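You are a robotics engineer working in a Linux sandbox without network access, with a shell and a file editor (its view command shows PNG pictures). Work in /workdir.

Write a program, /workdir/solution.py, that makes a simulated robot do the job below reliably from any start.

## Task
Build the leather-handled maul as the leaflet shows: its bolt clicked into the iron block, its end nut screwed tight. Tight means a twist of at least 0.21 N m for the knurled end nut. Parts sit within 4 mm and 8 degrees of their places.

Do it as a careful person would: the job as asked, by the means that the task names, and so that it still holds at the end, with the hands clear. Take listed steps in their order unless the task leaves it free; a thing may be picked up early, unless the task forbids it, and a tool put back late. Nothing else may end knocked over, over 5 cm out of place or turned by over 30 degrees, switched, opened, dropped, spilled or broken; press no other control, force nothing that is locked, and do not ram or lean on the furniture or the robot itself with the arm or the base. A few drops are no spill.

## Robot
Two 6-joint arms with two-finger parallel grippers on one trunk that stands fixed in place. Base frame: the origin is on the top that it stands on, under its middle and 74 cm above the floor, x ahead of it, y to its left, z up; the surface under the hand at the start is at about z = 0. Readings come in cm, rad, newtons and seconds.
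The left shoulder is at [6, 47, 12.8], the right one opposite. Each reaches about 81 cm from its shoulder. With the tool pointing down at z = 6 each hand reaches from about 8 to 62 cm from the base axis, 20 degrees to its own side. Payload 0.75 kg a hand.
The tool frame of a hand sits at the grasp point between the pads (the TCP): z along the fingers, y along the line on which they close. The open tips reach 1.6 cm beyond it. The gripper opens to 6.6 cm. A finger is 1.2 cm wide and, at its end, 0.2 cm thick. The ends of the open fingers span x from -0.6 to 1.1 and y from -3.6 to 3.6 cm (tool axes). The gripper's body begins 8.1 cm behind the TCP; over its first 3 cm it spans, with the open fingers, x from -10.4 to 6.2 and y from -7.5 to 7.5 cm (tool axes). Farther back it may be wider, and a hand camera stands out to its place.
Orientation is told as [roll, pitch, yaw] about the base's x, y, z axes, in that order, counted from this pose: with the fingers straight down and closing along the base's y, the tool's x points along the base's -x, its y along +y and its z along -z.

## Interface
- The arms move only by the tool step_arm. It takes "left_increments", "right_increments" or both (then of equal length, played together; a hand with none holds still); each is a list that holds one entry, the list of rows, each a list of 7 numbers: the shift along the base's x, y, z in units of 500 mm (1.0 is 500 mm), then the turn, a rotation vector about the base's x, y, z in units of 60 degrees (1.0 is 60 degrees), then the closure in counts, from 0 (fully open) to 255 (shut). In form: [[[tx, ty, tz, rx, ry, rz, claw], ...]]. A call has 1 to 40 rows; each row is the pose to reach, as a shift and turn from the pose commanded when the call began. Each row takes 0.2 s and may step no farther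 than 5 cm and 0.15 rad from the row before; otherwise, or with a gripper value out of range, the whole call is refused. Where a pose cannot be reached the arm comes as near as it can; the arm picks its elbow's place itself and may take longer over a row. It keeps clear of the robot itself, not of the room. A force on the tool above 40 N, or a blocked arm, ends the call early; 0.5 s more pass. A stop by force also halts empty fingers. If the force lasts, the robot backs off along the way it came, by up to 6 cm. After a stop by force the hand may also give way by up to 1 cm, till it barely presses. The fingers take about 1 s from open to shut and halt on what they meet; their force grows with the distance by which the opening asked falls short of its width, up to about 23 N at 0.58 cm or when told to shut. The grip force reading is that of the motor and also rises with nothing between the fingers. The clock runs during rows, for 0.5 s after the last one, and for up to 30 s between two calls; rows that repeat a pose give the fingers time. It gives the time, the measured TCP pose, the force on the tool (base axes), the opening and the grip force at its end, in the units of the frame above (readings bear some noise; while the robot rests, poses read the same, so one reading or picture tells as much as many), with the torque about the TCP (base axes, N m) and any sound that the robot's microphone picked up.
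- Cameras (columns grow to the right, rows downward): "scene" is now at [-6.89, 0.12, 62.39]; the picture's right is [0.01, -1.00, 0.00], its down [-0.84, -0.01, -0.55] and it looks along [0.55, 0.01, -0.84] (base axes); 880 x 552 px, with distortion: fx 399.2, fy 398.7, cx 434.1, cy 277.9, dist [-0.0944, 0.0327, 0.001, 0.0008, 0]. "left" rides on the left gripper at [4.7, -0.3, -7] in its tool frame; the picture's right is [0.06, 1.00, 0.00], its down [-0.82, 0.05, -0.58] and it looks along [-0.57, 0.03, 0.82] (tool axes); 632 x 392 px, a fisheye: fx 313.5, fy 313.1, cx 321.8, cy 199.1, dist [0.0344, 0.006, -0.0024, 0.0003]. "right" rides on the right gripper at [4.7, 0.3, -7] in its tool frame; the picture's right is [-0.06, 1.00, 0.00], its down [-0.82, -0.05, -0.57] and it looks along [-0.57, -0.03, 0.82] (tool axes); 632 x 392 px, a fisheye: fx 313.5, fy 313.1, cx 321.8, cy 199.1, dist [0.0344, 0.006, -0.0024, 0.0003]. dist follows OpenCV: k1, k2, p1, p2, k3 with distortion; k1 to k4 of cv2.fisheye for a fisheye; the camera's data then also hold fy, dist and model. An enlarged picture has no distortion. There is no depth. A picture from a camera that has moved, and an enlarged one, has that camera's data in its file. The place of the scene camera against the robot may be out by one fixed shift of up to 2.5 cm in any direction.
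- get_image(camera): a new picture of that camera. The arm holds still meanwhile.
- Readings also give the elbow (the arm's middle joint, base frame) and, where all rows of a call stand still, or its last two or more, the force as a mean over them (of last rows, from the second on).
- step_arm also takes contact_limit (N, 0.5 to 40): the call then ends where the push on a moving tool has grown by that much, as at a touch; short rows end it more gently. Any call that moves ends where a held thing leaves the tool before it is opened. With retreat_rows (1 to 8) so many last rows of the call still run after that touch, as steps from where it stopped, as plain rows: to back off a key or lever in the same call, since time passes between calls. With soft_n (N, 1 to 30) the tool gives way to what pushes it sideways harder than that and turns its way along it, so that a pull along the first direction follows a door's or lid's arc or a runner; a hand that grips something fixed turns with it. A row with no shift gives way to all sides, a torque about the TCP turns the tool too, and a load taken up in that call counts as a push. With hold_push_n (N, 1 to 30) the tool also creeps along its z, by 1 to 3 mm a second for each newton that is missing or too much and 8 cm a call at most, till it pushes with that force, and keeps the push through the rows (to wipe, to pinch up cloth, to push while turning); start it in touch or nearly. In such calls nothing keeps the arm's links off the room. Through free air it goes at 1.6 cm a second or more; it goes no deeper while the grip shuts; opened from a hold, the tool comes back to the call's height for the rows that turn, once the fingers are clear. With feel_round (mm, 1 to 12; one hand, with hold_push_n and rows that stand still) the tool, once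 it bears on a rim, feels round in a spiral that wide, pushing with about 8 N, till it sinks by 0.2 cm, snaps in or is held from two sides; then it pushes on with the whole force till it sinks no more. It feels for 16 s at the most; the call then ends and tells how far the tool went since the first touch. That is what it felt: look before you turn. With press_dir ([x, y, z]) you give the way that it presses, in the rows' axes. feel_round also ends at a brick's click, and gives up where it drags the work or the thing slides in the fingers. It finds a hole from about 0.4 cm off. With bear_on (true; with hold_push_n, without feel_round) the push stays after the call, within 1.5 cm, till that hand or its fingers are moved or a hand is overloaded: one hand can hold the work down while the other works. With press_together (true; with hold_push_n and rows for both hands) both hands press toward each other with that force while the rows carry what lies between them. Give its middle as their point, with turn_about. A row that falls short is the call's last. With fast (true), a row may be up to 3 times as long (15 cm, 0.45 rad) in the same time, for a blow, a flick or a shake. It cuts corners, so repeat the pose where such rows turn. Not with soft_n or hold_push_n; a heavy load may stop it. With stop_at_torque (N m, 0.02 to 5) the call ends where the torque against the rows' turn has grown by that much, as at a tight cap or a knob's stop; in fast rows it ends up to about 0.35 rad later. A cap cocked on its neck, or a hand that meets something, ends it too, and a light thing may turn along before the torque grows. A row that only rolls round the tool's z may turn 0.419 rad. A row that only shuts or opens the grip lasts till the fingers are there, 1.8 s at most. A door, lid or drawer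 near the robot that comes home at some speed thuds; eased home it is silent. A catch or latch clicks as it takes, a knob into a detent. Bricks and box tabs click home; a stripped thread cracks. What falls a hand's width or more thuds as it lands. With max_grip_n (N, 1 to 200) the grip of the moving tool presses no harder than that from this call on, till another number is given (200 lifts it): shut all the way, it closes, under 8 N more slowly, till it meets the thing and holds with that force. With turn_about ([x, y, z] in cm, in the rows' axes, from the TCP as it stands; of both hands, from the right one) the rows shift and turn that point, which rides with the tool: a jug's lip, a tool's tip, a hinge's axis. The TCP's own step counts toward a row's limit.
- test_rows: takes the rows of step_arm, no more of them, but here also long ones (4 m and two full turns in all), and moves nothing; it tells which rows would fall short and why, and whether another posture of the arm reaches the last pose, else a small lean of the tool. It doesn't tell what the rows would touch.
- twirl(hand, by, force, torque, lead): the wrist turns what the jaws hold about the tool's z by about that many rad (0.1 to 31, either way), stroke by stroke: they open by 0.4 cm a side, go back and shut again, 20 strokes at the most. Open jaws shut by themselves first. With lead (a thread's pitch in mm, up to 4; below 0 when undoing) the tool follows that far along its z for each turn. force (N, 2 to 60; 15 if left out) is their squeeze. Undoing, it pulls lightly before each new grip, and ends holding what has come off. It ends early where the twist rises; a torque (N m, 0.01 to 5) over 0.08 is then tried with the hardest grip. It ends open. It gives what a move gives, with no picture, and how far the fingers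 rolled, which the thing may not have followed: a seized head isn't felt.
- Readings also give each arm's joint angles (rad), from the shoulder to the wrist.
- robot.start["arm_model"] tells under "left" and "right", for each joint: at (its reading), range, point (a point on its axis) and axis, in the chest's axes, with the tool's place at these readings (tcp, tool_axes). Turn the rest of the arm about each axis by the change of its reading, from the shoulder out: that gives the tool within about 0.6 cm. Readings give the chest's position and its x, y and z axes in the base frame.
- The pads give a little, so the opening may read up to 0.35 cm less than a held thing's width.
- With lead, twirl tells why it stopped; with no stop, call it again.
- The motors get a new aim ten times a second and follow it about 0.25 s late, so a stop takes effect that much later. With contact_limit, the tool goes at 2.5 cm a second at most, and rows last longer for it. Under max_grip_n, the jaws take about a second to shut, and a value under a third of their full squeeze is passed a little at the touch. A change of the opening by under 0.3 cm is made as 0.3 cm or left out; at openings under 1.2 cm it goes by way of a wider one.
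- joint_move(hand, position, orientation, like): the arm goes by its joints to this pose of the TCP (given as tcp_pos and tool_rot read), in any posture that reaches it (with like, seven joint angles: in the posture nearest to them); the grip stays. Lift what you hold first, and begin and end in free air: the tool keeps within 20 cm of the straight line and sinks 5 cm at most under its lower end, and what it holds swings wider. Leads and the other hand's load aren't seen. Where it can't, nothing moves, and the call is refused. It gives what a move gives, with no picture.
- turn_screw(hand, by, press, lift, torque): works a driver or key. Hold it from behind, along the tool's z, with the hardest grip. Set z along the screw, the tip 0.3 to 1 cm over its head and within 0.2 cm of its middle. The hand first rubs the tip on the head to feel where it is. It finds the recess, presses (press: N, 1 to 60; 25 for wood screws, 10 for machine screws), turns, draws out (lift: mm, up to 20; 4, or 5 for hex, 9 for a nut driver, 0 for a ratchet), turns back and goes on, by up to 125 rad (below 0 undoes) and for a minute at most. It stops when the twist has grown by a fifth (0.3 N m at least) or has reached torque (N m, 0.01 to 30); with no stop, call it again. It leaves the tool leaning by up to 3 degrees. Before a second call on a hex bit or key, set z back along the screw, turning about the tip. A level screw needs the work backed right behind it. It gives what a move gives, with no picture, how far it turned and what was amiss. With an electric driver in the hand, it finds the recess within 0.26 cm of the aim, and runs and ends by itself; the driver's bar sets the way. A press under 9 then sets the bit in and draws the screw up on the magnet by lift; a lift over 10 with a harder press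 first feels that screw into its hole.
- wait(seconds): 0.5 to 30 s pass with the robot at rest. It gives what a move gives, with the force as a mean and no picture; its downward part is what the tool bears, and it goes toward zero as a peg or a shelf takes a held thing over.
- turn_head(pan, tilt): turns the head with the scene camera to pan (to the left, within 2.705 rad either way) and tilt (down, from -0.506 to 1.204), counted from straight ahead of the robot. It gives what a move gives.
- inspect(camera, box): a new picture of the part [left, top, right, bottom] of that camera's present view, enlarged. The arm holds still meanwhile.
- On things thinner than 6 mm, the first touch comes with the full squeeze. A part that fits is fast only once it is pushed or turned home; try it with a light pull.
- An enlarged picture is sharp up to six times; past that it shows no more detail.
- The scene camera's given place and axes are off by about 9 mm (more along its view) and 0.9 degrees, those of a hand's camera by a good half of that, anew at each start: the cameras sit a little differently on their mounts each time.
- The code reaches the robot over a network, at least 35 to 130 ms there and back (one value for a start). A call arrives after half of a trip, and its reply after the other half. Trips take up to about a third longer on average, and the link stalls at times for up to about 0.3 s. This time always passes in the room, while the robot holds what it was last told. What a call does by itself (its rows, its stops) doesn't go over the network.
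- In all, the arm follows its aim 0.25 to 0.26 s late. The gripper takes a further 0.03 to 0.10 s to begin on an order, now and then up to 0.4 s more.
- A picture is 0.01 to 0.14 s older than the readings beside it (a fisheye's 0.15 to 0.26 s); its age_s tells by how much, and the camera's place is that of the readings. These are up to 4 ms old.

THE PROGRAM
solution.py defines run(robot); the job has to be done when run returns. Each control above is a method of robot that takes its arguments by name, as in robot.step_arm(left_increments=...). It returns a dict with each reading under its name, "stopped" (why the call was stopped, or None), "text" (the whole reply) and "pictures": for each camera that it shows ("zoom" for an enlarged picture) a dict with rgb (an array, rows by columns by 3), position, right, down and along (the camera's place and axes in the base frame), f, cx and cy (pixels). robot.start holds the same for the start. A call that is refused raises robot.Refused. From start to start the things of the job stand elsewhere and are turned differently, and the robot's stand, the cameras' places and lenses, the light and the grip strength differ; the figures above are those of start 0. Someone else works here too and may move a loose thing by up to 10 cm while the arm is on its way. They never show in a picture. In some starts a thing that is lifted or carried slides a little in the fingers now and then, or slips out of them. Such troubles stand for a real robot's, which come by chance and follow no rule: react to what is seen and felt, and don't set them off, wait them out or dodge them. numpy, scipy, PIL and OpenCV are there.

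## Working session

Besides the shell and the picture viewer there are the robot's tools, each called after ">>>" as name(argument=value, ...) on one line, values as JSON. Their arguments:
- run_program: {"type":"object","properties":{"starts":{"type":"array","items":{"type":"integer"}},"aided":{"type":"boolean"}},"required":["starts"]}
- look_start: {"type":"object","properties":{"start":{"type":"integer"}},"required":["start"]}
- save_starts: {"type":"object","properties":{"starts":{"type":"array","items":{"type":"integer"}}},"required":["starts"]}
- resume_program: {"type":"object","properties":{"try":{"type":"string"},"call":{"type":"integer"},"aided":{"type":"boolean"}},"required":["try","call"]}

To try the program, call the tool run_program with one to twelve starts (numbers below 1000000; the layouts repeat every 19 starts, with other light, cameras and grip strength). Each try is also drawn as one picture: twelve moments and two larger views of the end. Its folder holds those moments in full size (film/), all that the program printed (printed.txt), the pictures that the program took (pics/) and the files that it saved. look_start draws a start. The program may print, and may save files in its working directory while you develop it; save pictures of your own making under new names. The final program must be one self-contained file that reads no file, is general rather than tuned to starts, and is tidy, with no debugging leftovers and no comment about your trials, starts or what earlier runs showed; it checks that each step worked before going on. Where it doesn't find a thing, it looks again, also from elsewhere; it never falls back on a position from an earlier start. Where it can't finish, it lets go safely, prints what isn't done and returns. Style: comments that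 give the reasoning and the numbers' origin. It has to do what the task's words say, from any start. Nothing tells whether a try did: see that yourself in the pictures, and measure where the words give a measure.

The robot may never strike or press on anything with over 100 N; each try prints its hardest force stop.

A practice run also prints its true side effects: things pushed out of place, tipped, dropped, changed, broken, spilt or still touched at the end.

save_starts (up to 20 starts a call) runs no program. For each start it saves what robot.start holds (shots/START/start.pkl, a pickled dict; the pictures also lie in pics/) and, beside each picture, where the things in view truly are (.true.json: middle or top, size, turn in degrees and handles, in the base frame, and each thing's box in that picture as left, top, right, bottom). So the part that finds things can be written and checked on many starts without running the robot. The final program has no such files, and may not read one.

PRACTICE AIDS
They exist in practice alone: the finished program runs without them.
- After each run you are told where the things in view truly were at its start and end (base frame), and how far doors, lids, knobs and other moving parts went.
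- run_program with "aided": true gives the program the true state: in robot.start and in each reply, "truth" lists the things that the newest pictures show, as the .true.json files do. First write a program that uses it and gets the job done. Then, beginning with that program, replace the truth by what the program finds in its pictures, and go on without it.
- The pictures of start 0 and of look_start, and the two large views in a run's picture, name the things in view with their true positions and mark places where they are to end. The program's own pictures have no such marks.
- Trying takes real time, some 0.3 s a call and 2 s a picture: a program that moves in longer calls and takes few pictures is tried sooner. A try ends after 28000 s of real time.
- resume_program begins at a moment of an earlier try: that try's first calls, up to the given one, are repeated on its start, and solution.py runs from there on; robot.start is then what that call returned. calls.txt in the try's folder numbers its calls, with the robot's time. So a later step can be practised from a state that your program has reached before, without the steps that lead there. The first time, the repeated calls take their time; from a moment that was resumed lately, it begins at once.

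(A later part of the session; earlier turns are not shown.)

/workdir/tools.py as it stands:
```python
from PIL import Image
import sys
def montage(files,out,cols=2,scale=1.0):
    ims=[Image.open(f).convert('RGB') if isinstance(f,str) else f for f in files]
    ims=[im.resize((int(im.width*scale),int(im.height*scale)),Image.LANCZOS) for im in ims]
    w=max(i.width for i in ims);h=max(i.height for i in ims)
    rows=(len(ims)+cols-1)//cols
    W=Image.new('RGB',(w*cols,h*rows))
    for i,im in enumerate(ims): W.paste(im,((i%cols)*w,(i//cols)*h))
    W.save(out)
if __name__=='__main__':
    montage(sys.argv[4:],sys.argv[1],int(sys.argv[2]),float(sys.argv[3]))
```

>>> run_program(starts=[118,119,120,121,122,123,124,125,126,127,128,135])

```text
start 118: the program ran to its end; ended at 1056 s after 578 calls; force stops 0; side effects: none; picture: runs/044_start118/film.png
truly, at the start (base frame, cm): iron block middle [24.2, -8.3, 1.8], turned -89.0 degrees; nylon maul head middle [30.1, 11.0, 3.2], turned -90.0 degrees; brass end plate middle [20.8, 25.5, 0.9], turned -90.0 degrees; brass end plate middle [20.8, 17.5, 0.9], turned -90.0 degrees; silver ferrule middle [20.8, 10.0, 1.2], turned -90.0 degrees; steel core weight middle [30.3, 18.0, 3.1], turned -90.0 degrees; tan leather grip ring middle [29.8, -21.5, 1.2], turned -90.0 degrees; black leather grip ring middle [21.3, -21.5, 1.2], turned -90.0 degrees; black leather grip ring middle [29.8, -35.5, 1.2], turned -90.0 degrees; red leather grip ring middle [29.8, -28.5, 1.2], turned -90.0 degrees; tan leather grip ring middle [21.3, -28.5, 1.2], turned -90.0 degrees; brass pommel middle [21.3, -36.0, 1.1], turned -90.0 degrees; long hex bolt middle [30.3, 25.5, 10.6], turned -90.0 degrees;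 knurled end nut middle [25.8, -42.0, 1.4], turned -90.0 degrees; head parts tray middle [25.3, 18.0, 0.9], turned -90.0 degrees; leaflet middle [53.6, 5.0, 13.3], turned -92.0 degrees
truly, at the end (base frame, cm): iron block middle [24.2, -8.3, 1.8], turned -90.0 degrees; nylon maul head middle [24.3, -8.4, 7.3], turned -114.0 degrees; brass end plate middle [24.2, -8.3, 4.1], turned -34.0 degrees; brass end plate middle [24.2, -8.3, 10.5], turned -107.0 degrees; silver ferrule middle [24.2, -8.3, 11.7], turned -120.0 degrees; steel core weight middle [24.2, -8.3, 7.2], turned -58.0 degrees; tan leather grip ring middle [24.3, -8.3, 13.3], turned -139.0 degrees; black leather grip ring middle [24.2, -8.2, 18.1], turned -71.0 degrees; black leather grip ring middle [24.2, -8.3, 14.9], turned -147.0 degrees; red leather grip ring middle [24.2, -8.3, 16.5], turned -137.0 degrees; tan leather grip ring middle [24.2, -8.3, 19.7], turned -57.0 degrees; brass pommel middle [24.2, -8.3, 21.1], turned 136.0 degrees; long hex bolt middle [24.2, -8.3, 12.4], turned -30.0 degrees; knurled end nut middle [24.2, -8.3, 22.7], turned -102.0 degrees; grip parts tray middle [25.3, -31.6, 0.7], turned -90.0 degrees; head parts tray middle [25.3, 18.0, 0.9], turned -90.0 degrees
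Trouble: the end nut slipped out of the fingers.
The maul is built, and its nut has taken 0.35 N m.

start 119: the program ran to its end; ended at 932 s after 499 calls; force stops 0; side effects: none; picture: runs/044_start119/film.png
truly, at the start (base frame, cm): iron block middle [31.7, -7.0, 1.8], turned 103.0 degrees; nylon maul head middle [30.1, 11.0, 3.2], turned -90.0 degrees; brass end plate middle [20.8, 25.5, 0.9], turned -90.0 degrees; brass end plate middle [20.8, 17.5, 0.9], turned -90.0 degrees; silver ferrule middle [20.8, 10.0, 1.2], turned -90.0 degrees; steel core weight middle [30.3, 18.0, 3.1], turned -90.0 degrees; tan leather grip ring middle [29.2, -21.4, 1.2], turned -93.0 degrees; black leather grip ring middle [20.8, -20.9, 1.2], turned -93.0 degrees; black leather grip ring middle [28.4, -35.4, 1.2], turned -93.0 degrees; red leather grip ring middle [28.8, -28.4, 1.2], turned -93.0 degrees; tan leather grip ring middle [20.3, -27.9, 1.2], turned -93.0 degrees; brass pommel middle [19.9, -35.4, 1.1], turned -93.0 degrees; long hex bolt middle [30.3, 25.5, 10.6], turned -90.0 degrees; knurled end nut middle [24.0, -41.7, 1.4], turned -93.0 degrees; head parts tray middle [25.3, 18.0, 0.9], turned -90.0 degrees; leaflet middle [51.9, 2.8, 13.3], turned -90.0 degrees
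truly, at the end (base frame, cm): iron block middle [31.7, -7.0, 1.8], turned 103.0 degrees; nylon maul head middle [31.6, -7.1, 7.3], turned -102.0 degrees; brass end plate middle [31.7, -7.0, 4.1], turned -22.0 degrees; brass end plate middle [31.7, -6.9, 10.5], turned -98.0 degrees; silver ferrule middle [31.7, -7.0, 11.7], turned -99.0 degrees; steel core weight middle [31.7, -7.0, 7.2], turned -48.0 degrees; tan leather grip ring middle [31.7, -7.0, 13.3], turned -168.0 degrees; black leather grip ring middle [31.7, -7.0, 18.1], turned -71.0 degrees; black leather grip ring middle [31.7, -7.0, 14.9], turned 0.0 degrees; red leather grip ring middle [31.7, -7.0, 16.5], turned -50.0 degrees; tan leather grip ring middle [31.7, -7.0, 19.7], turned -36.0 degrees; brass pommel middle [31.7, -7.0, 21.1], turned -9.0 degrees; long hex bolt middle [31.7, -7.0, 12.4], turned -77.0 degrees; knurled end nut middle [31.7, -7.0, 22.7], turned -136.0 degrees; grip parts tray middle [24.2, -31.2, 0.7], turned -93.0 degrees; head parts tray middle [25.3, 18.0, 0.9], turned -90.0 degrees
The maul is built, and its nut has taken 0.45 N m.

start 120: the program ran to its end; ended at 933 s after 531 calls; force stops 0; side effects: none; picture: runs/044_start120/film.png
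truly, at the start (base frame, cm): iron block middle [32.3, -10.6, 1.8], turned 8.0 degrees; nylon maul head middle [30.1, 6.0, 3.2], turned -90.0 degrees; brass end plate middle [20.8, 20.5, 0.9], turned -90.0 degrees; brass end plate middle [20.8, 12.5, 0.9], turned -90.0 degrees; silver ferrule middle [20.8, 5.0, 1.2], turned -90.0 degrees; steel core weight middle [30.3, 13.0, 3.1], turned -90.0 degrees; tan leather grip ring middle [29.8, -26.5, 1.2], turned -90.0 degrees; black leather grip ring middle [21.3, -26.5, 1.2], turned -90.0 degrees; black leather grip ring middle [29.8, -40.5, 1.2], turned -90.0 degrees; red leather grip ring middle [29.8, -33.5, 1.2], turned -90.0 degrees; tan leather grip ring middle [21.3, -33.5, 1.2], turned -90.0 degrees; brass pommel middle [21.3, -41.0, 1.1], turned -90.0 degrees; long hex bolt middle [30.3, 20.5, 10.6], turned -90.0 degrees; knurled end nut middle [25.8, -47.0, 1.4], turned -90.0 degrees; head parts tray middle [25.3, 13.0, 0.9], turned -90.0 degrees; leaflet middle [53.2, -5.5, 13.3], turned -94.0 degrees
truly, at the end (base frame, cm): iron block middle [32.3, -10.6, 1.8], turned 7.0 degrees; nylon maul head middle [32.2, -10.6, 7.3], turned -101.0 degrees; brass end plate middle [32.3, -10.5, 4.1], turned -97.0 degrees; brass end plate middle [32.3, -10.6, 10.5], turned -96.0 degrees; silver ferrule middle [32.3, -10.6, 11.7], turned -98.0 degrees; steel core weight middle [32.3, -10.6, 7.2], turned -54.0 degrees; tan leather grip ring middle [32.3, -10.6, 13.3], turned -58.0 degrees; black leather grip ring middle [32.3, -10.6, 18.1], turned -86.0 degrees; black leather grip ring middle [32.3, -10.6, 14.9], turned -161.0 degrees; red leather grip ring middle [32.3, -10.6, 16.5], turned -61.0 degrees; tan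 leather grip ring middle [32.3, -10.6, 19.7], turned -23.0 degrees; brass pommel middle [32.3, -10.6, 21.1], turned 111.0 degrees; long hex bolt middle [32.3, -10.6, 12.4], turned -113.0 degrees; knurled end nut middle [32.3, -10.6, 22.7], turned -117.0 degrees; grip parts tray middle [25.3, -36.5, 0.7], turned -90.0 degrees; head parts tray middle [25.3, 12.9, 0.9], turned -90.0 degrees
The maul is built, and its nut has taken 0.37 N m.

start 121: the program ran to its end; ended at 1068 s after 587 calls; force stops 0; side effects: none; picture: runs/044_start121/film.png
truly, at the start (base frame, cm): iron block middle [28.5, -6.5, 1.8], turned 156.0 degrees; nylon maul head middle [30.1, 11.0, 3.2], turned -90.0 degrees; brass end plate middle [20.8, 25.5, 0.9], turned -90.0 degrees; brass end plate middle [20.8, 17.5, 0.9], turned -90.0 degrees; silver ferrule middle [20.8, 10.0, 1.2], turned -90.0 degrees; steel core weight middle [30.3, 18.0, 3.1], turned -90.0 degrees; tan leather grip ring middle [30.0, -21.6, 1.2], turned -91.0 degrees; black leather grip ring middle [21.5, -21.4, 1.2], turned -91.0 degrees; black leather grip ring middle [29.7, -35.6, 1.2], turned -91.0 degrees; red leather grip ring middle [29.8, -28.6, 1.2], turned -91.0 degrees; tan leather grip ring middle [21.4, -28.4, 1.2], turned -91.0 degrees; brass pommel middle [21.2, -35.9, 1.1], turned -91.0 degrees; long hex bolt middle [30.3, 25.5, 10.6], turned -90.0 degrees; knurled end nut middle [25.6, -42.0, 1.4], turned -91.0 degrees; head parts tray middle [25.3, 18.0, 0.9], turned -90.0 degrees; leaflet middle [52.2, -6.2, 13.3], turned -88.0 degrees
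truly, at the end (base frame, cm): iron block middle [28.5, -6.5, 1.8], turned 156.0 degrees; nylon maul head middle [28.6, -6.5, 7.3], turned -106.0 degrees; brass end plate middle [28.5, -6.5, 4.1], turned -107.0 degrees; brass end plate middle [28.5, -6.6, 10.5], turned -103.0 degrees; silver ferrule middle [28.5, -6.6, 11.7], turned -100.0 degrees; steel core weight middle [28.5, -6.5, 7.2], turned -56.0 degrees; tan leather grip ring middle [28.5, -6.6, 13.3], turned -52.0 degrees; black leather grip ring middle [28.5, -6.5, 18.1], turned -83.0 degrees; black leather grip ring middle [28.5, -6.5, 14.9], turned -156.0 degrees; red leather grip ring middle [28.5, -6.6, 16.5], turned -151.0 degrees; tan leather grip ring middle [28.5, -6.6, 19.7], turned -82.0 degrees; brass pommel middle [28.5, -6.5, 21.1], turned -25.0 degrees; long hex bolt middle [28.5, -6.5, 12.4], turned -84.0 degrees; knurled end nut middle [28.5, -6.5, 22.7], turned -116.0 degrees; grip parts tray middle [25.3, -31.5, 0.7], turned -91.0 degrees; head parts tray middle [25.3, 17.9, 0.9], turned -90.0 degrees
Trouble: the ferrule slipped out of the fingers.
The maul is built, and its nut has taken 0.29 N m.

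start 122: the program ran to its end; ended at 900 s after 503 calls; force stops 0; side effects: none; picture: runs/044_start122/film.png
truly, at the start (base frame, cm): iron block middle [28.2, 0.8, 1.8], turned 102.0 degrees; nylon maul head middle [25.1, 16.0, 3.2], turned -90.0 degrees; brass end plate middle [15.8, 30.5, 0.9], turned -90.0 degrees; brass end plate middle [15.8, 22.5, 0.9], turned -90.0 degrees; silver ferrule middle [15.8, 15.0, 1.2], turned -90.0 degrees; steel core weight middle [25.3, 23.0, 3.1], turned -90.0 degrees; tan leather grip ring middle [24.8, -16.5, 1.2], turned -90.0 degrees; black leather grip ring middle [16.3, -16.5, 1.2], turned -90.0 degrees; black leather grip ring middle [24.8, -30.5, 1.2], turned -90.0 degrees; red leather grip ring middle [24.8, -23.5, 1.2], turned -90.0 degrees; tan leather grip ring middle [16.3, -23.5, 1.2], turned -90.0 degrees; brass pommel middle [-0.3, -29.8, 0.7], turned -127.0 degrees; long hex bolt middle [25.3, 30.5, 10.6], turned -90.0 degrees; knurled end nut middle [20.8, -37.0, 1.4], turned -90.0 degrees; leaflet middle [50.0, -14.1, 13.3], turned -91.0 degrees; head parts tray middle [20.3, 23.0, 0.9], turned -90.0 degrees
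truly, at the end (base frame, cm): iron block middle [28.2, 0.8, 1.8], turned 101.0 degrees; nylon maul head middle [28.3, 0.8, 7.3], turned -103.0 degrees; brass end plate middle [28.2, 0.8, 10.6], turned -178.0 degrees; brass end plate middle [28.2, 0.9, 4.1], turned -129.0 degrees; silver ferrule middle [28.2, 0.8, 11.7], turned -97.0 degrees; steel core weight middle [28.2, 0.8, 7.2], turned -52.0 degrees; tan leather grip ring middle [28.3, 0.8, 13.3], turned -48.0 degrees; black leather grip ring middle [28.3, 0.8, 18.1], turned -33.0 degrees; black leather grip ring middle [28.2, 0.9, 14.9], turned 9.0 degrees; red leather grip ring middle [28.3, 0.8, 16.5], turned -82.0 degrees; tan leather grip ring middle [28.3, 0.8, 19.7], turned -86.0 degrees; brass pommel middle [28.3, 0.8, 21.1], turned -95.0 degrees; long hex bolt middle [28.2, 0.8, 12.4], turned -139.0 degrees; knurled end nut middle [28.2, 0.8, 22.7], turned 91.0 degrees; grip parts tray middle [20.3, -26.5, 0.7], turned -90.0 degrees; head parts tray middle [20.3, 23.0, 0.9], turned -90.0 degrees
The maul is built, and its nut has taken 0.40 N m.

start 123: the program ran to its end; ended at 925 s after 502 calls; force stops 0; side effects: none; picture: runs/044_start123/film.png
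truly, at the start (base frame, cm): iron block middle [33.2, 7.1, 1.8], turned -2.0 degrees; nylon maul head middle [30.8, 21.0, 3.2], turned -90.0 degrees; brass end plate middle [21.4, 35.5, 0.9], turned -90.0 degrees; brass end plate middle [21.5, 27.5, 0.9], turned -90.0 degrees; silver ferrule middle [21.5, 20.0, 1.2], turned -90.0 degrees; steel core weight middle [31.0, 28.0, 3.1], turned -90.0 degrees; tan leather grip ring middle [31.5, -12.7, 1.2], turned -95.0 degrees; black leather grip ring middle [23.0, -12.1, 1.2], turned -95.0 degrees; black leather grip ring middle [30.4, -26.7, 1.2], turned -95.0 degrees; red leather grip ring middle [30.9, -19.7, 1.2], turned -95.0 degrees; tan leather grip ring middle [22.4, -19.0, 1.2], turned -95.0 degrees; brass pommel middle [21.8, -26.5, 1.1], turned -95.0 degrees; long hex bolt middle [30.9, 35.5, 10.6], turned -90.0 degrees; knurled end nut middle [25.9, -32.9, 1.4], turned -95.0 degrees; head parts tray middle [26.0, 28.0, 0.9], turned -90.0 degrees; leaflet middle [52.3, 2.8, 13.3], turned -93.0 degrees
truly, at the end (base frame, cm): iron block middle [33.2, 7.1, 1.8], turned -3.0 degrees; nylon maul head middle [33.2, 6.9, 7.3], turned -103.0 degrees; brass end plate middle [33.2, 7.1, 10.5], turned 173.0 degrees; brass end plate middle [33.1, 7.1, 4.1], turned 172.0 degrees; silver ferrule middle [33.1, 7.2, 11.7], turned -97.0 degrees; steel core weight middle [33.2, 7.1, 7.2], turned -43.0 degrees; tan leather grip ring middle [33.2, 7.2, 19.7], turned -84.0 degrees; black leather grip ring middle [33.2, 7.1, 18.1], turned -95.0 degrees; black leather grip ring middle [33.2, 7.1, 14.9], turned -143.0 degrees; red leather grip ring middle [33.1, 7.1, 16.5], turned -78.0 degrees; tan leather grip ring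 middle [33.2, 7.2, 13.3], turned -73.0 degrees; brass pommel middle [33.2, 7.2, 21.1], turned -78.0 degrees; long hex bolt middle [33.2, 7.1, 12.4], turned -63.0 degrees; knurled end nut middle [33.2, 7.1, 22.7], turned 17.0 degrees; head parts tray middle [26.0, 28.0, 0.9], turned -90.0 degrees; grip parts tray middle [26.2, -22.3, 0.7], turned -95.0 degrees
The maul is built, and its nut has taken 0.41 N m.

start 124: the program ran to its end; ended at 931 s after 520 calls; force stops 0; side effects: none; picture: runs/044_start124/film.png
truly, at the start (base frame, cm): iron block middle [36.0, 1.4, 1.8], turned -89.0 degrees; nylon maul head middle [40.4, 16.1, 3.2], turned -90.0 degrees; brass end plate middle [31.2, 30.6, 0.9], turned -90.0 degrees; brass end plate middle [31.1, 22.6, 0.9], turned -90.0 degrees; silver ferrule middle [31.1, 15.1, 1.2], turned -90.0 degrees; steel core weight middle [40.6, 23.1, 3.1], turned -90.0 degrees; tan leather grip ring middle [39.7, -17.4, 1.2], turned -94.0 degrees; black leather grip ring middle [31.2, -16.8, 1.2], turned -94.0 degrees; black leather grip ring middle [38.7, -31.4, 1.2], turned -94.0 degrees; red leather grip ring middle [39.2, -24.4, 1.2], turned -94.0 degrees; tan leather grip ring middle [30.7, -23.8, 1.2], turned -94.0 degrees; brass pommel middle [30.2, -31.3, 1.1], turned -94.0 degrees; long hex bolt middle [40.7, 30.6, 10.6], turned -90.0 degrees; knurled end nut middle [34.3, -37.6, 1.4], turned -94.0 degrees; head parts tray middle [35.6, 23.1, 0.9], turned -90.0 degrees; grip parts tray middle [34.5, -27.1, 0.7], turned -94.0 degrees
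truly, at the end (base frame, cm): iron block middle [35.8, 1.4, 1.8], turned -92.0 degrees; nylon maul head middle [35.7, 1.3, 7.3], turned -111.0 degrees; brass end plate middle [35.8, 1.3, 10.5], turned -122.0 degrees; brass end plate middle [35.8, 1.4, 4.1], turned -17.0 degrees; silver ferrule middle [35.8, 1.3, 11.7], turned -115.0 degrees; steel core weight middle [35.8, 1.4, 7.2], turned -61.0 degrees; tan leather grip ring middle [35.8, 1.3, 19.7], turned -95.0 degrees; black leather grip ring middle [35.8, 1.3, 18.1], turned -94.0 degrees; black leather grip ring middle [35.9, 1.4, 14.9], turned -135.0 degrees; red leather grip ring middle [35.8, 1.4, 16.5], turned -81.0 degrees; tan leather grip ring middle [35.8, 1.4, 13.3], turned -76.0 degrees; brass pommel middle [35.8, 1.3, 21.1], turned -90.0 degrees; long hex bolt middle [35.8, 1.4, 12.4], turned -32.0 degrees; knurled end nut middle [35.8, 1.4, 22.7], turned -62.0 degrees; grip parts tray middle [34.5, -27.1, 0.7], turned -94.0 degrees; head parts tray middle [35.6, 23.1, 0.9], turned -90.0 degrees
The maul is built, and its nut has taken 0.33 N m.

start 125: the program ran to its end; ended at 986 s after 551 calls; force stops 0; side effects: none; picture: runs/044_start125/film.png
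truly, at the start (base frame, cm): iron block middle [33.3, -6.0, 1.8], turned 142.0 degrees; nylon maul head middle [35.1, 11.0, 3.2], turned -90.0 degrees; brass end plate middle [25.8, 25.5, 0.9], turned -90.0 degrees; brass end plate middle [25.8, 17.5, 0.9], turned -90.0 degrees; silver ferrule middle [25.8, 10.0, 1.2], turned -90.0 degrees; steel core weight middle [35.3, 18.0, 3.1], turned -90.0 degrees; tan leather grip ring middle [34.8, -21.5, 1.2], turned -90.0 degrees; black leather grip ring middle [26.3, -21.5, 1.2], turned -90.0 degrees; black leather grip ring middle [34.8, -35.5, 1.2], turned -90.0 degrees; red leather grip ring middle [34.8, -28.5, 1.2], turned -90.0 degrees; tan leather grip ring middle [26.3, -28.5, 1.2], turned -90.0 degrees; brass pommel middle [12.6, -34.1, 0.7], turned 35.0 degrees; long hex bolt middle [35.3, 25.5, 10.6], turned -90.0 degrees; knurled end nut middle [30.8, -42.0, 1.4], turned -90.0 degrees; head parts tray middle [30.3, 18.0, 0.9], turned -90.0 degrees; leaflet middle [56.8, -1.3, 13.3], turned -94.0 degrees
truly, at the end (base frame, cm): iron block middle [33.3, -6.3, 1.8], turned 139.0 degrees; nylon maul head middle [33.3, -6.3, 7.3], turned -116.0 degrees; brass end plate middle [33.2, -6.3, 4.1], turned -59.0 degrees; brass end plate middle [33.2, -6.3, 10.5], turned -108.0 degrees; silver ferrule middle [33.3, -6.3, 11.7], turned -110.0 degrees; steel core weight middle [33.3, -6.4, 7.2], turned -57.0 degrees; tan leather grip ring middle [33.3, -6.3, 13.3], turned -53.0 degrees; black leather grip ring middle [33.3, -6.3, 18.1], turned -85.0 degrees; black leather grip ring middle [33.3, -6.3, 14.9], turned -160.0 degrees; red leather grip ring middle [33.3, -6.4, 16.5], turned -151.0 degrees; tan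 leather grip ring middle [33.3, -6.3, 19.7], turned -75.0 degrees; brass pommel middle [33.3, -6.2, 21.1], turned 169.0 degrees; long hex bolt middle [33.3, -6.3, 12.4], turned -101.0 degrees; knurled end nut middle [33.3, -6.3, 22.7], turned -78.0 degrees; grip parts tray middle [30.2, -31.5, 0.7], turned -90.0 degrees; head parts tray middle [30.3, 18.0, 0.9], turned -90.0 degrees
The maul is built, and its nut has taken 0.41 N m.

start 126: the program ran to its end; ended at 951 s after 527 calls; force stops 0; side effects: none; picture: runs/044_start126/film.png
truly, at the start (base frame, cm): iron block middle [26.7, -7.2, 1.8], turned -81.0 degrees; nylon maul head middle [30.1, 11.0, 3.2], turned -90.0 degrees; brass end plate middle [20.8, 25.5, 0.9], turned -90.0 degrees; brass end plate middle [20.8, 17.5, 0.9], turned -90.0 degrees; silver ferrule middle [20.8, 10.0, 1.2], turned -90.0 degrees; steel core weight middle [30.3, 18.0, 3.1], turned -90.0 degrees; tan leather grip ring middle [30.4, -22.9, 1.2], turned -95.0 degrees; black leather grip ring middle [21.9, -22.1, 1.2], turned -95.0 degrees; black leather grip ring middle [29.1, -36.8, 1.2], turned -95.0 degrees; red leather grip ring middle [29.8, -29.9, 1.2], turned -95.0 degrees; tan leather grip ring middle [21.3, -29.1, 1.2], turned -95.0 degrees; brass pommel middle [20.6, -36.6, 1.1], turned -95.0 degrees; long hex bolt middle [30.3, 25.5, 10.6], turned -90.0 degrees; knurled end nut middle [24.5, -42.9, 1.4], turned -95.0 degrees; head parts tray middle [25.3, 18.0, 0.9], turned -90.0 degrees; leaflet middle [50.3, -14.2, 13.3], turned -91.0 degrees
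truly, at the end (base frame, cm): iron block middle [26.7, -7.2, 1.8], turned -82.0 degrees; nylon maul head middle [26.7, -7.3, 7.3], turned -110.0 degrees; brass end plate middle [26.7, -7.2, 4.1], turned -30.0 degrees; brass end plate middle [26.8, -7.2, 10.5], turned -102.0 degrees; silver ferrule middle [26.7, -7.2, 11.7], turned -109.0 degrees; steel core weight middle [26.7, -7.2, 7.2], turned -59.0 degrees; tan leather grip ring middle [26.8, -7.2, 13.3], turned -50.0 degrees; black leather grip ring middle [26.7, -7.2, 18.1], turned -47.0 degrees; black leather grip ring middle [26.7, -7.1, 14.9], turned -162.0 degrees; red leather grip ring middle [26.7, -7.1, 16.5], turned -149.0 degrees; tan leather grip ring middle [26.7, -7.1, 19.7], turned -62.0 degrees; brass pommel middle [26.7, -7.1, 21.1], turned -5.0 degrees; long hex bolt middle [26.7, -7.2, 12.4], turned -81.0 degrees; knurled end nut middle [26.7, -7.2, 22.7], turned -127.0 degrees; grip parts tray middle [25.0, -32.4, 0.7], turned -95.0 degrees; head parts tray middle [25.3, 18.0, 0.9], turned -90.0 degrees
The maul is built, and its nut has taken 0.34 N m.

start 127: the program ran to its end; ended at 903 s after 502 calls; force stops 0; side effects: none; picture: runs/044_start127/film.png
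truly, at the start (base frame, cm): iron block middle [27.9, -6.2, 1.8], turned -65.0 degrees; nylon maul head middle [30.1, 11.0, 3.2], turned -90.0 degrees; brass end plate middle [20.8, 25.5, 0.9], turned -90.0 degrees; brass end plate middle [20.8, 17.5, 0.9], turned -90.0 degrees; silver ferrule middle [20.8, 10.0, 1.2], turned -90.0 degrees; steel core weight middle [30.3, 18.0, 3.1], turned -90.0 degrees; tan leather grip ring middle [29.8, -21.5, 1.2], turned -90.0 degrees; black leather grip ring middle [21.3, -21.5, 1.2], turned -90.0 degrees; black leather grip ring middle [29.8, -35.5, 1.2], turned -90.0 degrees; red leather grip ring middle [29.8, -28.5, 1.2], turned -90.0 degrees; tan leather grip ring middle [21.3, -28.5, 1.2], turned -90.0 degrees; brass pommel middle [21.3, -36.0, 1.1], turned -90.0 degrees; long hex bolt middle [30.3, 25.5, 10.6], turned -90.0 degrees; knurled end nut middle [25.8, -42.0, 1.4], turned -90.0 degrees; head parts tray middle [25.3, 18.0, 0.9], turned -90.0 degrees; leaflet middle [52.1, -9.7, 13.3], turned -96.0 degrees
truly, at the end (base frame, cm): iron block middle [27.9, -6.2, 1.8], turned -65.0 degrees; nylon maul head middle [27.9, -6.4, 7.3], turned -110.0 degrees; brass end plate middle [27.9, -6.3, 4.1], turned -19.0 degrees; brass end plate middle [27.9, -6.3, 10.6], turned -102.0 degrees; silver ferrule middle [27.9, -6.3, 11.7], turned -109.0 degrees; steel core weight middle [27.9, -6.3, 7.2], turned -57.0 degrees; tan leather grip ring middle [27.9, -6.3, 13.3], turned -40.0 degrees; black leather grip ring middle [27.9, -6.3, 18.1], turned -64.0 degrees; black leather grip ring middle [27.9, -6.2, 14.9], turned -146.0 degrees; red leather grip ring middle [27.9, -6.2, 16.5], turned -141.0 degrees; tan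 leather grip ring middle [27.9, -6.3, 19.7], turned -51.0 degrees; brass pommel middle [27.9, -6.3, 21.1], turned 140.0 degrees; long hex bolt middle [27.9, -6.2, 12.4], turned -125.0 degrees; knurled end nut middle [27.9, -6.2, 22.7], turned -106.0 degrees; grip parts tray middle [25.3, -31.5, 0.7], turned -90.0 degrees; head parts tray middle [25.3, 17.9, 0.9], turned -90.0 degrees
The maul is built, and its nut has taken 0.35 N m.

start 128: the program ran to its end; ended at 1134 s after 606 calls; force stops 0; side effects: none; picture: runs/044_start128/film.png
truly, at the start (base frame, cm): iron block middle [32.3, -5.0, 1.8], turned 160.0 degrees; nylon maul head middle [30.9, 10.3, 3.2], turned -90.0 degrees; brass end plate middle [21.5, 24.8, 0.9], turned -90.0 degrees; brass end plate middle [21.5, 16.8, 0.9], turned -90.0 degrees; silver ferrule middle [21.6, 9.3, 1.2], turned -90.0 degrees; steel core weight middle [31.0, 17.3, 3.1], turned -90.0 degrees; tan leather grip ring middle [29.2, -22.2, 1.2], turned -91.0 degrees; black leather grip ring middle [20.7, -22.1, 1.2], turned -91.0 degrees; black leather grip ring middle [28.9, -36.2, 1.2], turned -91.0 degrees; red leather grip ring middle [29.1, -29.2, 1.2], turned -91.0 degrees; tan leather grip ring middle [20.6, -29.1, 1.2], turned -91.0 degrees; brass pommel middle [20.4, -36.6, 1.1], turned -91.0 degrees; long hex bolt middle [31.0, 24.8, 10.6], turned -90.0 degrees; knurled end nut middle [24.8, -42.6, 1.4], turned -91.0 degrees; leaflet middle [53.0, -12.0, 13.3], turned -89.0 degrees; head parts tray middle [26.0, 17.3, 0.9], turned -90.0 degrees
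truly, at the end (base frame, cm): iron block middle [32.7, -6.2, 1.8], turned 146.0 degrees; nylon maul head middle [32.8, -6.3, 7.3], turned -120.0 degrees; brass end plate middle [32.8, -6.2, 4.1], turned -120.0 degrees; brass end plate middle [32.7, -6.2, 10.5], turned -116.0 degrees; silver ferrule middle [32.8, -6.3, 11.7], turned -119.0 degrees; steel core weight middle [32.7, -6.3, 7.2], turned -68.0 degrees; tan leather grip ring middle [32.7, -6.2, 13.3], turned -175.0 degrees; black leather grip ring middle [32.8, -6.2, 18.1], turned -62.0 degrees; black leather grip ring middle [32.7, -6.2, 14.9], turned -177.0 degrees; red leather grip ring middle [32.8, -6.2, 16.5], turned -83.0 degrees; tan leather grip ring middle [32.8, -6.2, 19.7], turned -69.0 degrees; brass pommel middle [32.8, -6.2, 21.1], turned -30.0 degrees; long hex bolt middle [32.7, -6.2, 12.4], turned -94.0 degrees; knurled end nut middle [32.7, -6.2, 22.7], turned -143.0 degrees; grip parts tray middle [24.5, -32.1, 0.7], turned -91.0 degrees; head parts tray middle [26.1, 17.3, 0.9], turned -90.0 degrees
Trouble: the nut is not to be seen on the bolt.
The maul is built, and its nut has taken 0.29 N m.

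start 135: the program ran to its end; ended at 1215 s after 560 calls; force stops 0; side effects: none; picture: runs/044_start135/film.png
truly, at the start (base frame, cm): iron block middle [36.3, 1.4, 1.8], turned -89.0 degrees; nylon maul head middle [35.1, 16.0, 3.2], turned -90.0 degrees; brass end plate middle [25.8, 30.5, 0.9], turned -90.0 degrees; brass end plate middle [25.8, 22.5, 0.9], turned -90.0 degrees; silver ferrule middle [25.8, 15.0, 1.2], turned -90.0 degrees; steel core weight middle [35.3, 23.0, 3.1], turned -90.0 degrees; tan leather grip ring middle [34.8, -16.5, 1.2], turned -90.0 degrees; black leather grip ring middle [26.3, -16.5, 1.2], turned -90.0 degrees; black leather grip ring middle [34.8, -30.5, 1.2], turned -90.0 degrees; red leather grip ring middle [34.8, -23.5, 1.2], turned -90.0 degrees; tan leather grip ring middle [26.3, -23.5, 1.2], turned -90.0 degrees; brass pommel middle [13.3, -34.3, 0.7], turned -6.0 degrees; long hex bolt middle [35.3, 30.5, 10.6], turned -90.0 degrees; knurled end nut middle [30.8, -37.0, 1.4], turned -90.0 degrees; grip parts tray middle [30.3, -26.5, 0.7], turned -90.0 degrees; head parts tray middle [30.3, 23.0, 0.9], turned -90.0 degrees
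truly, at the end (base frame, cm): iron block middle [36.3, 1.4, 1.8], turned -89.0 degrees; nylon maul head middle [36.3, 1.5, 7.3], turned -106.0 degrees; brass end plate middle [36.3, 1.4, 4.1], turned -29.0 degrees; brass end plate middle [36.2, 1.4, 10.5], turned -103.0 degrees; silver ferrule middle [36.3, 1.3, 11.7], turned -100.0 degrees; steel core weight middle [36.3, 1.4, 7.2], turned -51.0 degrees; tan leather grip ring middle [36.3, 1.4, 19.7], turned -86.0 degrees; black leather grip ring middle [36.3, 1.4, 18.1], turned -95.0 degrees; black leather grip ring middle [36.2, 1.4, 14.9], turned -149.0 degrees; red leather grip ring middle [36.3, 1.4, 16.5], turned -74.0 degrees; tan leather grip ring middle [36.3, 1.4, 13.3], turned -86.0 degrees; brass pommel middle [36.3, 1.5, 21.1], turned 113.0 degrees; long hex bolt middle [36.3, 1.4, 12.4], turned -89.0 degrees; knurled end nut middle [36.3, 1.4, 22.7], turned -54.0 degrees; grip parts tray middle [30.3, -26.5, 0.7], turned -90.0 degrees; head parts tray middle [30.3, 23.0, 0.9], turned -90.0 degrees
Trouble: no pommel can be reached.
Trouble: the pommel is not where it seemed to be.
The maul is built, and its nut has taken 0.38 N m.
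```

View /workdir/runs/044_start128/film.png

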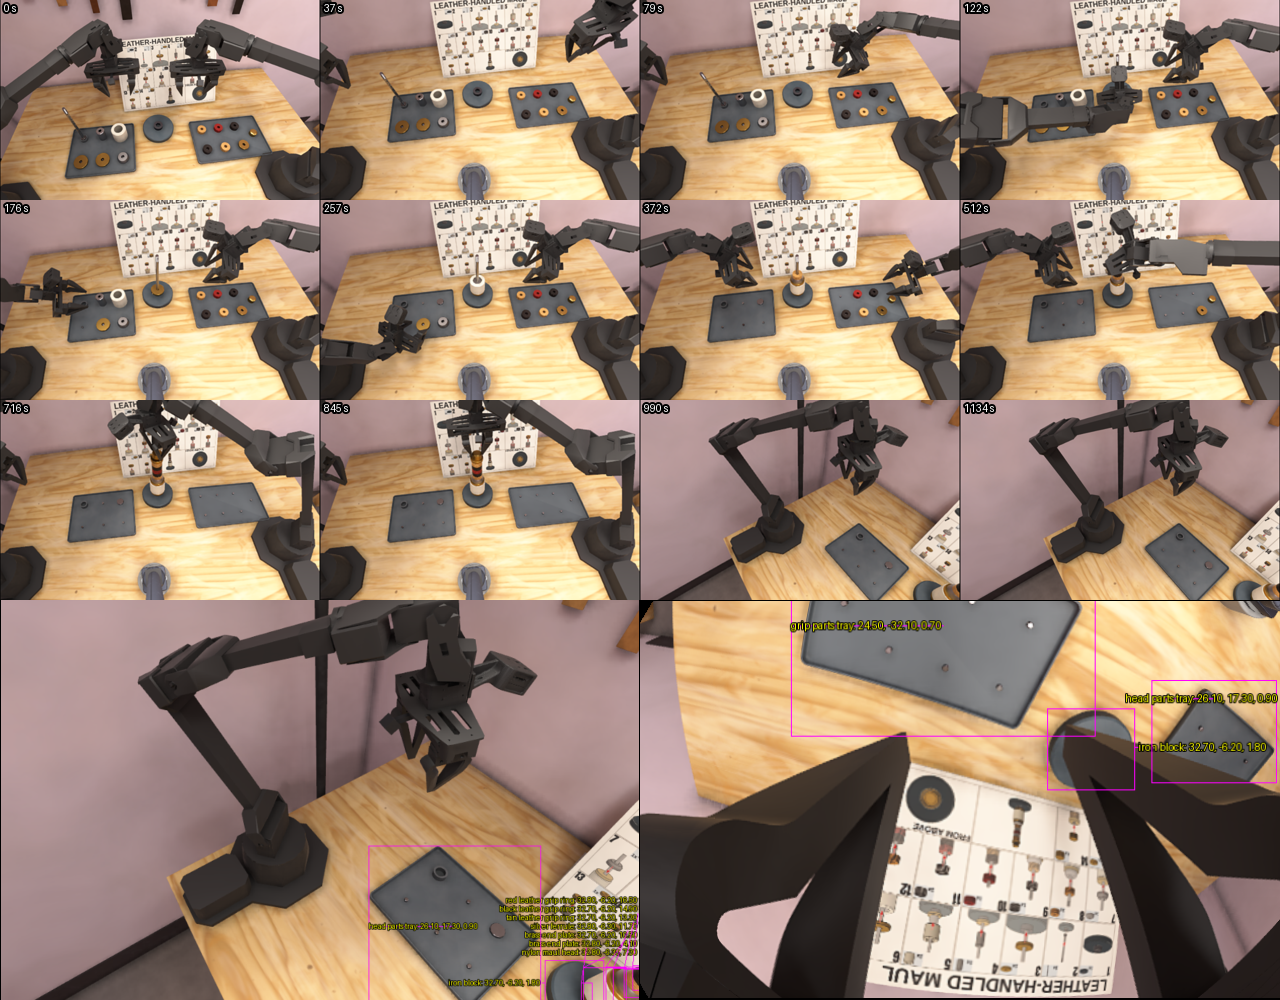

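View /workdir/runs/044_start135/film.png

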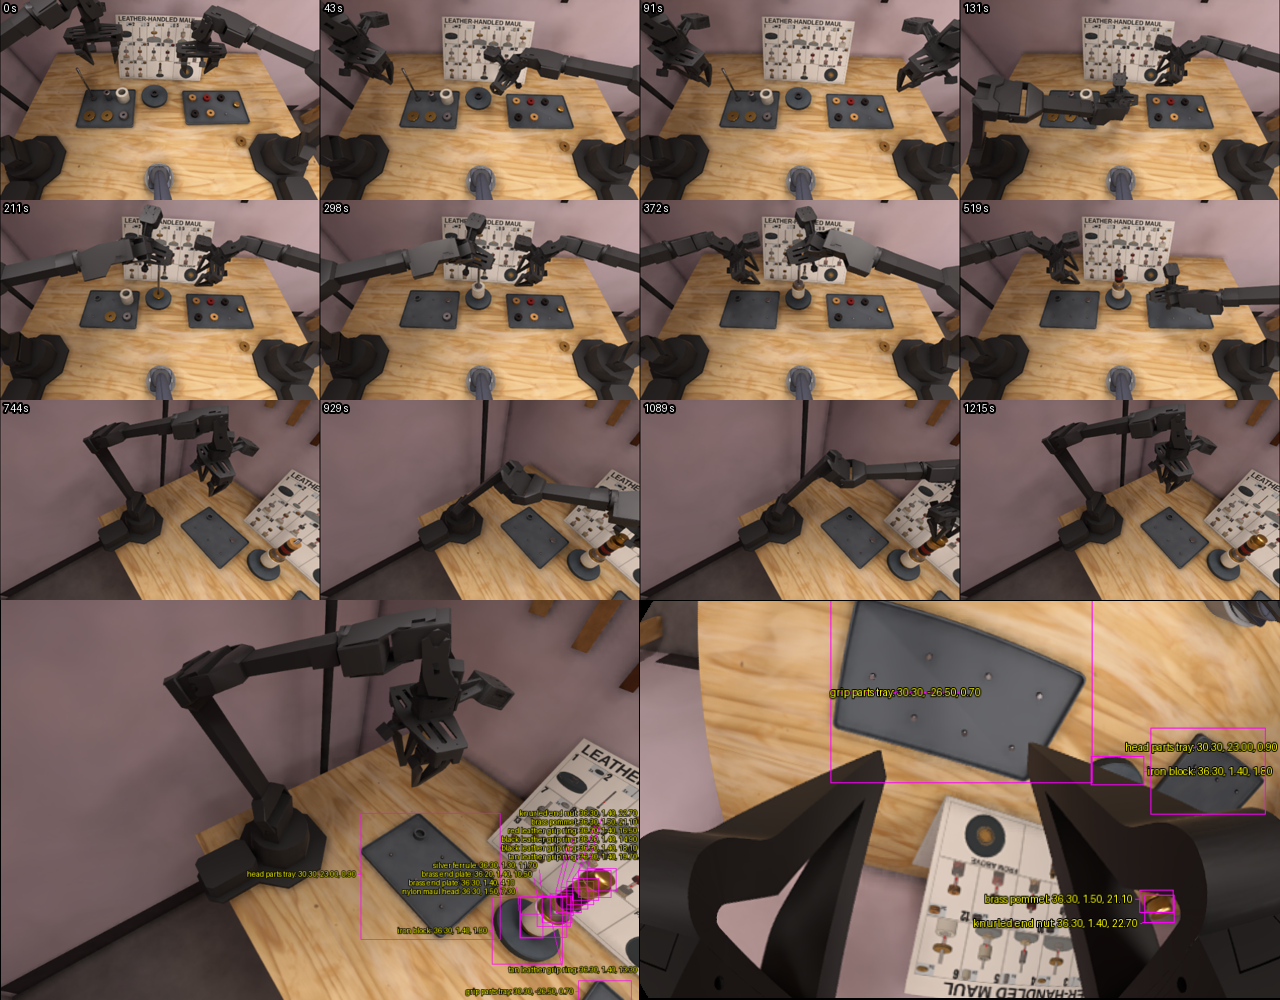

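```bash
cd /workdir; cmp solution.py tmp/final_v3.py && echo same; ls runs/044_start128; cat runs/044_start128/printed.txt; head -5 runs/044_start128/calls.txt; sed -n '395,500p' runs/044_start128/calls.txt | cut -c1-110
```

```text
same
calls.txt
film
film.png
pics
printed.txt
solution.py
Trouble: the nut is not to be seen on the bolt.
The maul is built, and its nut has taken 0.29 N m.
1 2.6 s step_arm
2 4.8 s step_arm
3 5.6 s joint_move
4 9.2 s step_arm
5 10.1 s joint_move
395 672.6 s step_arm
396 678.2 s step_arm
397 679.5 s step_arm
398 685.1 s step_arm
399 685.2 s inspect
400 688.1 s step_arm
401 693.7 s step_arm
402 694.9 s step_arm
403 700.5 s step_arm
404 700.6 s inspect
405 703.1 s step_arm
406 708.7 s step_arm
407 710.1 s step_arm
408 715.8 s step_arm
409 715.9 s inspect
410 718.2 s step_arm
411 723.8 s step_arm
412 725.0 s step_arm
413 730.7 s step_arm
414 730.9 s inspect
415 733.3 s step_arm
416 738.9 s step_arm
417 740.1 s step_arm
418 745.8 s step_arm
419 745.9 s inspect
420 748.1 s step_arm
421 753.8 s step_arm
422 755.2 s step_arm
423 760.8 s step_arm
424 760.9 s inspect
425 763.4 s step_arm
426 769.0 s step_arm
427 770.2 s step_arm
428 775.8 s step_arm
429 775.9 s inspect
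430 778.4 s step_arm
431 784.0 s step_arm
432 785.2 s step_arm
433 790.8 s step_arm
434 791.0 s inspect
435 793.3 s step_arm
436 799.0 s step_arm
437 800.2 s step_arm
438 805.8 s step_arm
439 805.9 s inspect
440 808.6 s step_arm
441 814.3 s step_arm
442 815.5 s step_arm
443 821.1 s step_arm
444 821.3 s inspect
445 823.7 s step_arm
446 829.3 s step_arm
447 830.5 s step_arm
448 836.2 s step_arm
449 836.3 s inspect
450 838.9 s step_arm
451 844.6 s step_arm
452 846.0 s step_arm
453 851.7 s step_arm
454 851.8 s inspect
455 854.1 s step_arm
456 859.7 s step_arm
457 861.8 s step_arm
458 865.2 s step_arm
459 866.5 s step_arm
460 866.6 s inspect
461 871.2 s step_arm
462 873.9 s step_arm
463 874.0 s inspect
464 876.8 s step_arm
465 878.2 s step_arm
466 879.6 s step_arm
467 881.0 s step_arm
468 882.6 s step_arm
469 884.2 s step_arm
470 885.7 s step_arm
471 887.3 s step_arm
472 888.9 s step_arm
473 890.1 s step_arm
474 894.1 s step_arm
475 894.2 s inspect
476 896.8 s step_arm
477 898.2 s step_arm
478 899.6 s step_arm
479 901.0 s step_arm
480 902.6 s step_arm
481 904.3 s step_arm
482 905.7 s step_arm
483 907.1 s step_arm
484 908.7 s step_arm
485 910.8 s step_arm
486 914.6 s step_arm
487 914.7 s inspect
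488 916.9 s step_arm
489 918.3 s step_arm
490 919.9 s step_arm
491 921.5 s step_arm
492 923.1 s step_arm
493 924.5 s step_arm
494 926.1 s step_arm
495 927.5 s step_arm
496 929.0 s step_arm
497 930.2 s step_arm
498 934.2 s step_arm
499 934.3 s inspect
500 936.5 s step_arm
```

```bash
cd /workdir && sed -n '500,530p' runs/044_start128/calls.txt | tr '\n' ';'; python3 - <<'E'
import glob,sys
sys.path.insert(0,'/workdir')
from PIL import Image
import tools
d='runs/044_start128'
calls=[int(l.split()[0]) for l in open(d+'/calls.txt') if l.split()[-1] in('inspect','get_image')]
files=sorted(glob.glob(d+'/pics/*.png'),key=lambda f:int(f.split('/')[-1].split('_')[0]))
m=dict(zip(calls,files[len(files)-len(calls):]))
sel=[c for c in calls if 444<=c<=515][:8]
print(sel)
tools.montage([Image.open(m[c]).convert('RGB').resize((400,400)) for c in sel],'tmp/a.png',4,0.75)
E
```

```text
500 936.5 s step_arm;501 940.5 s step_arm;502 941.7 s turn_head;503 941.9 s inspect;504 945.5 s turn_head;505 945.6 s inspect;506 949.7 s turn_head;507 949.8 s inspect;508 954.1 s turn_head;509 954.2 s inspect;510 958.8 s turn_head;511 958.9 s inspect;512 962.9 s turn_head;513 963.0 s inspect;514 966.7 s turn_head;515 966.8 s inspect;516 970.9 s turn_head;517 971.0 s inspect;518 974.8 s turn_head;519 975.0 s inspect;520 979.3 s turn_head;521 979.4 s inspect;522 984.5 s step_arm;523 984.6 s inspect;524 990.4 s step_arm;525 990.5 s inspect;526 995.5 s step_arm;527 999.1 s step_arm;528 999.2 s inspect;529 1003.0 s step_arm;530 1006.7 s step_arm;[444, 449, 454, 460, 463, 475, 487, 499]
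```

View /workdir/tmp/a.png

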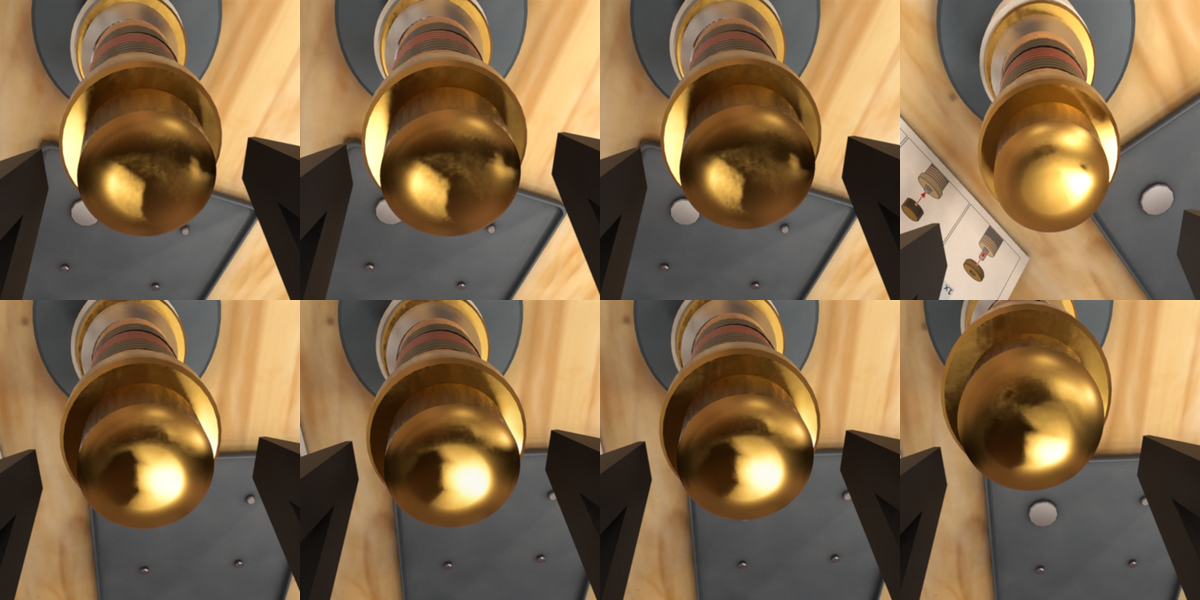

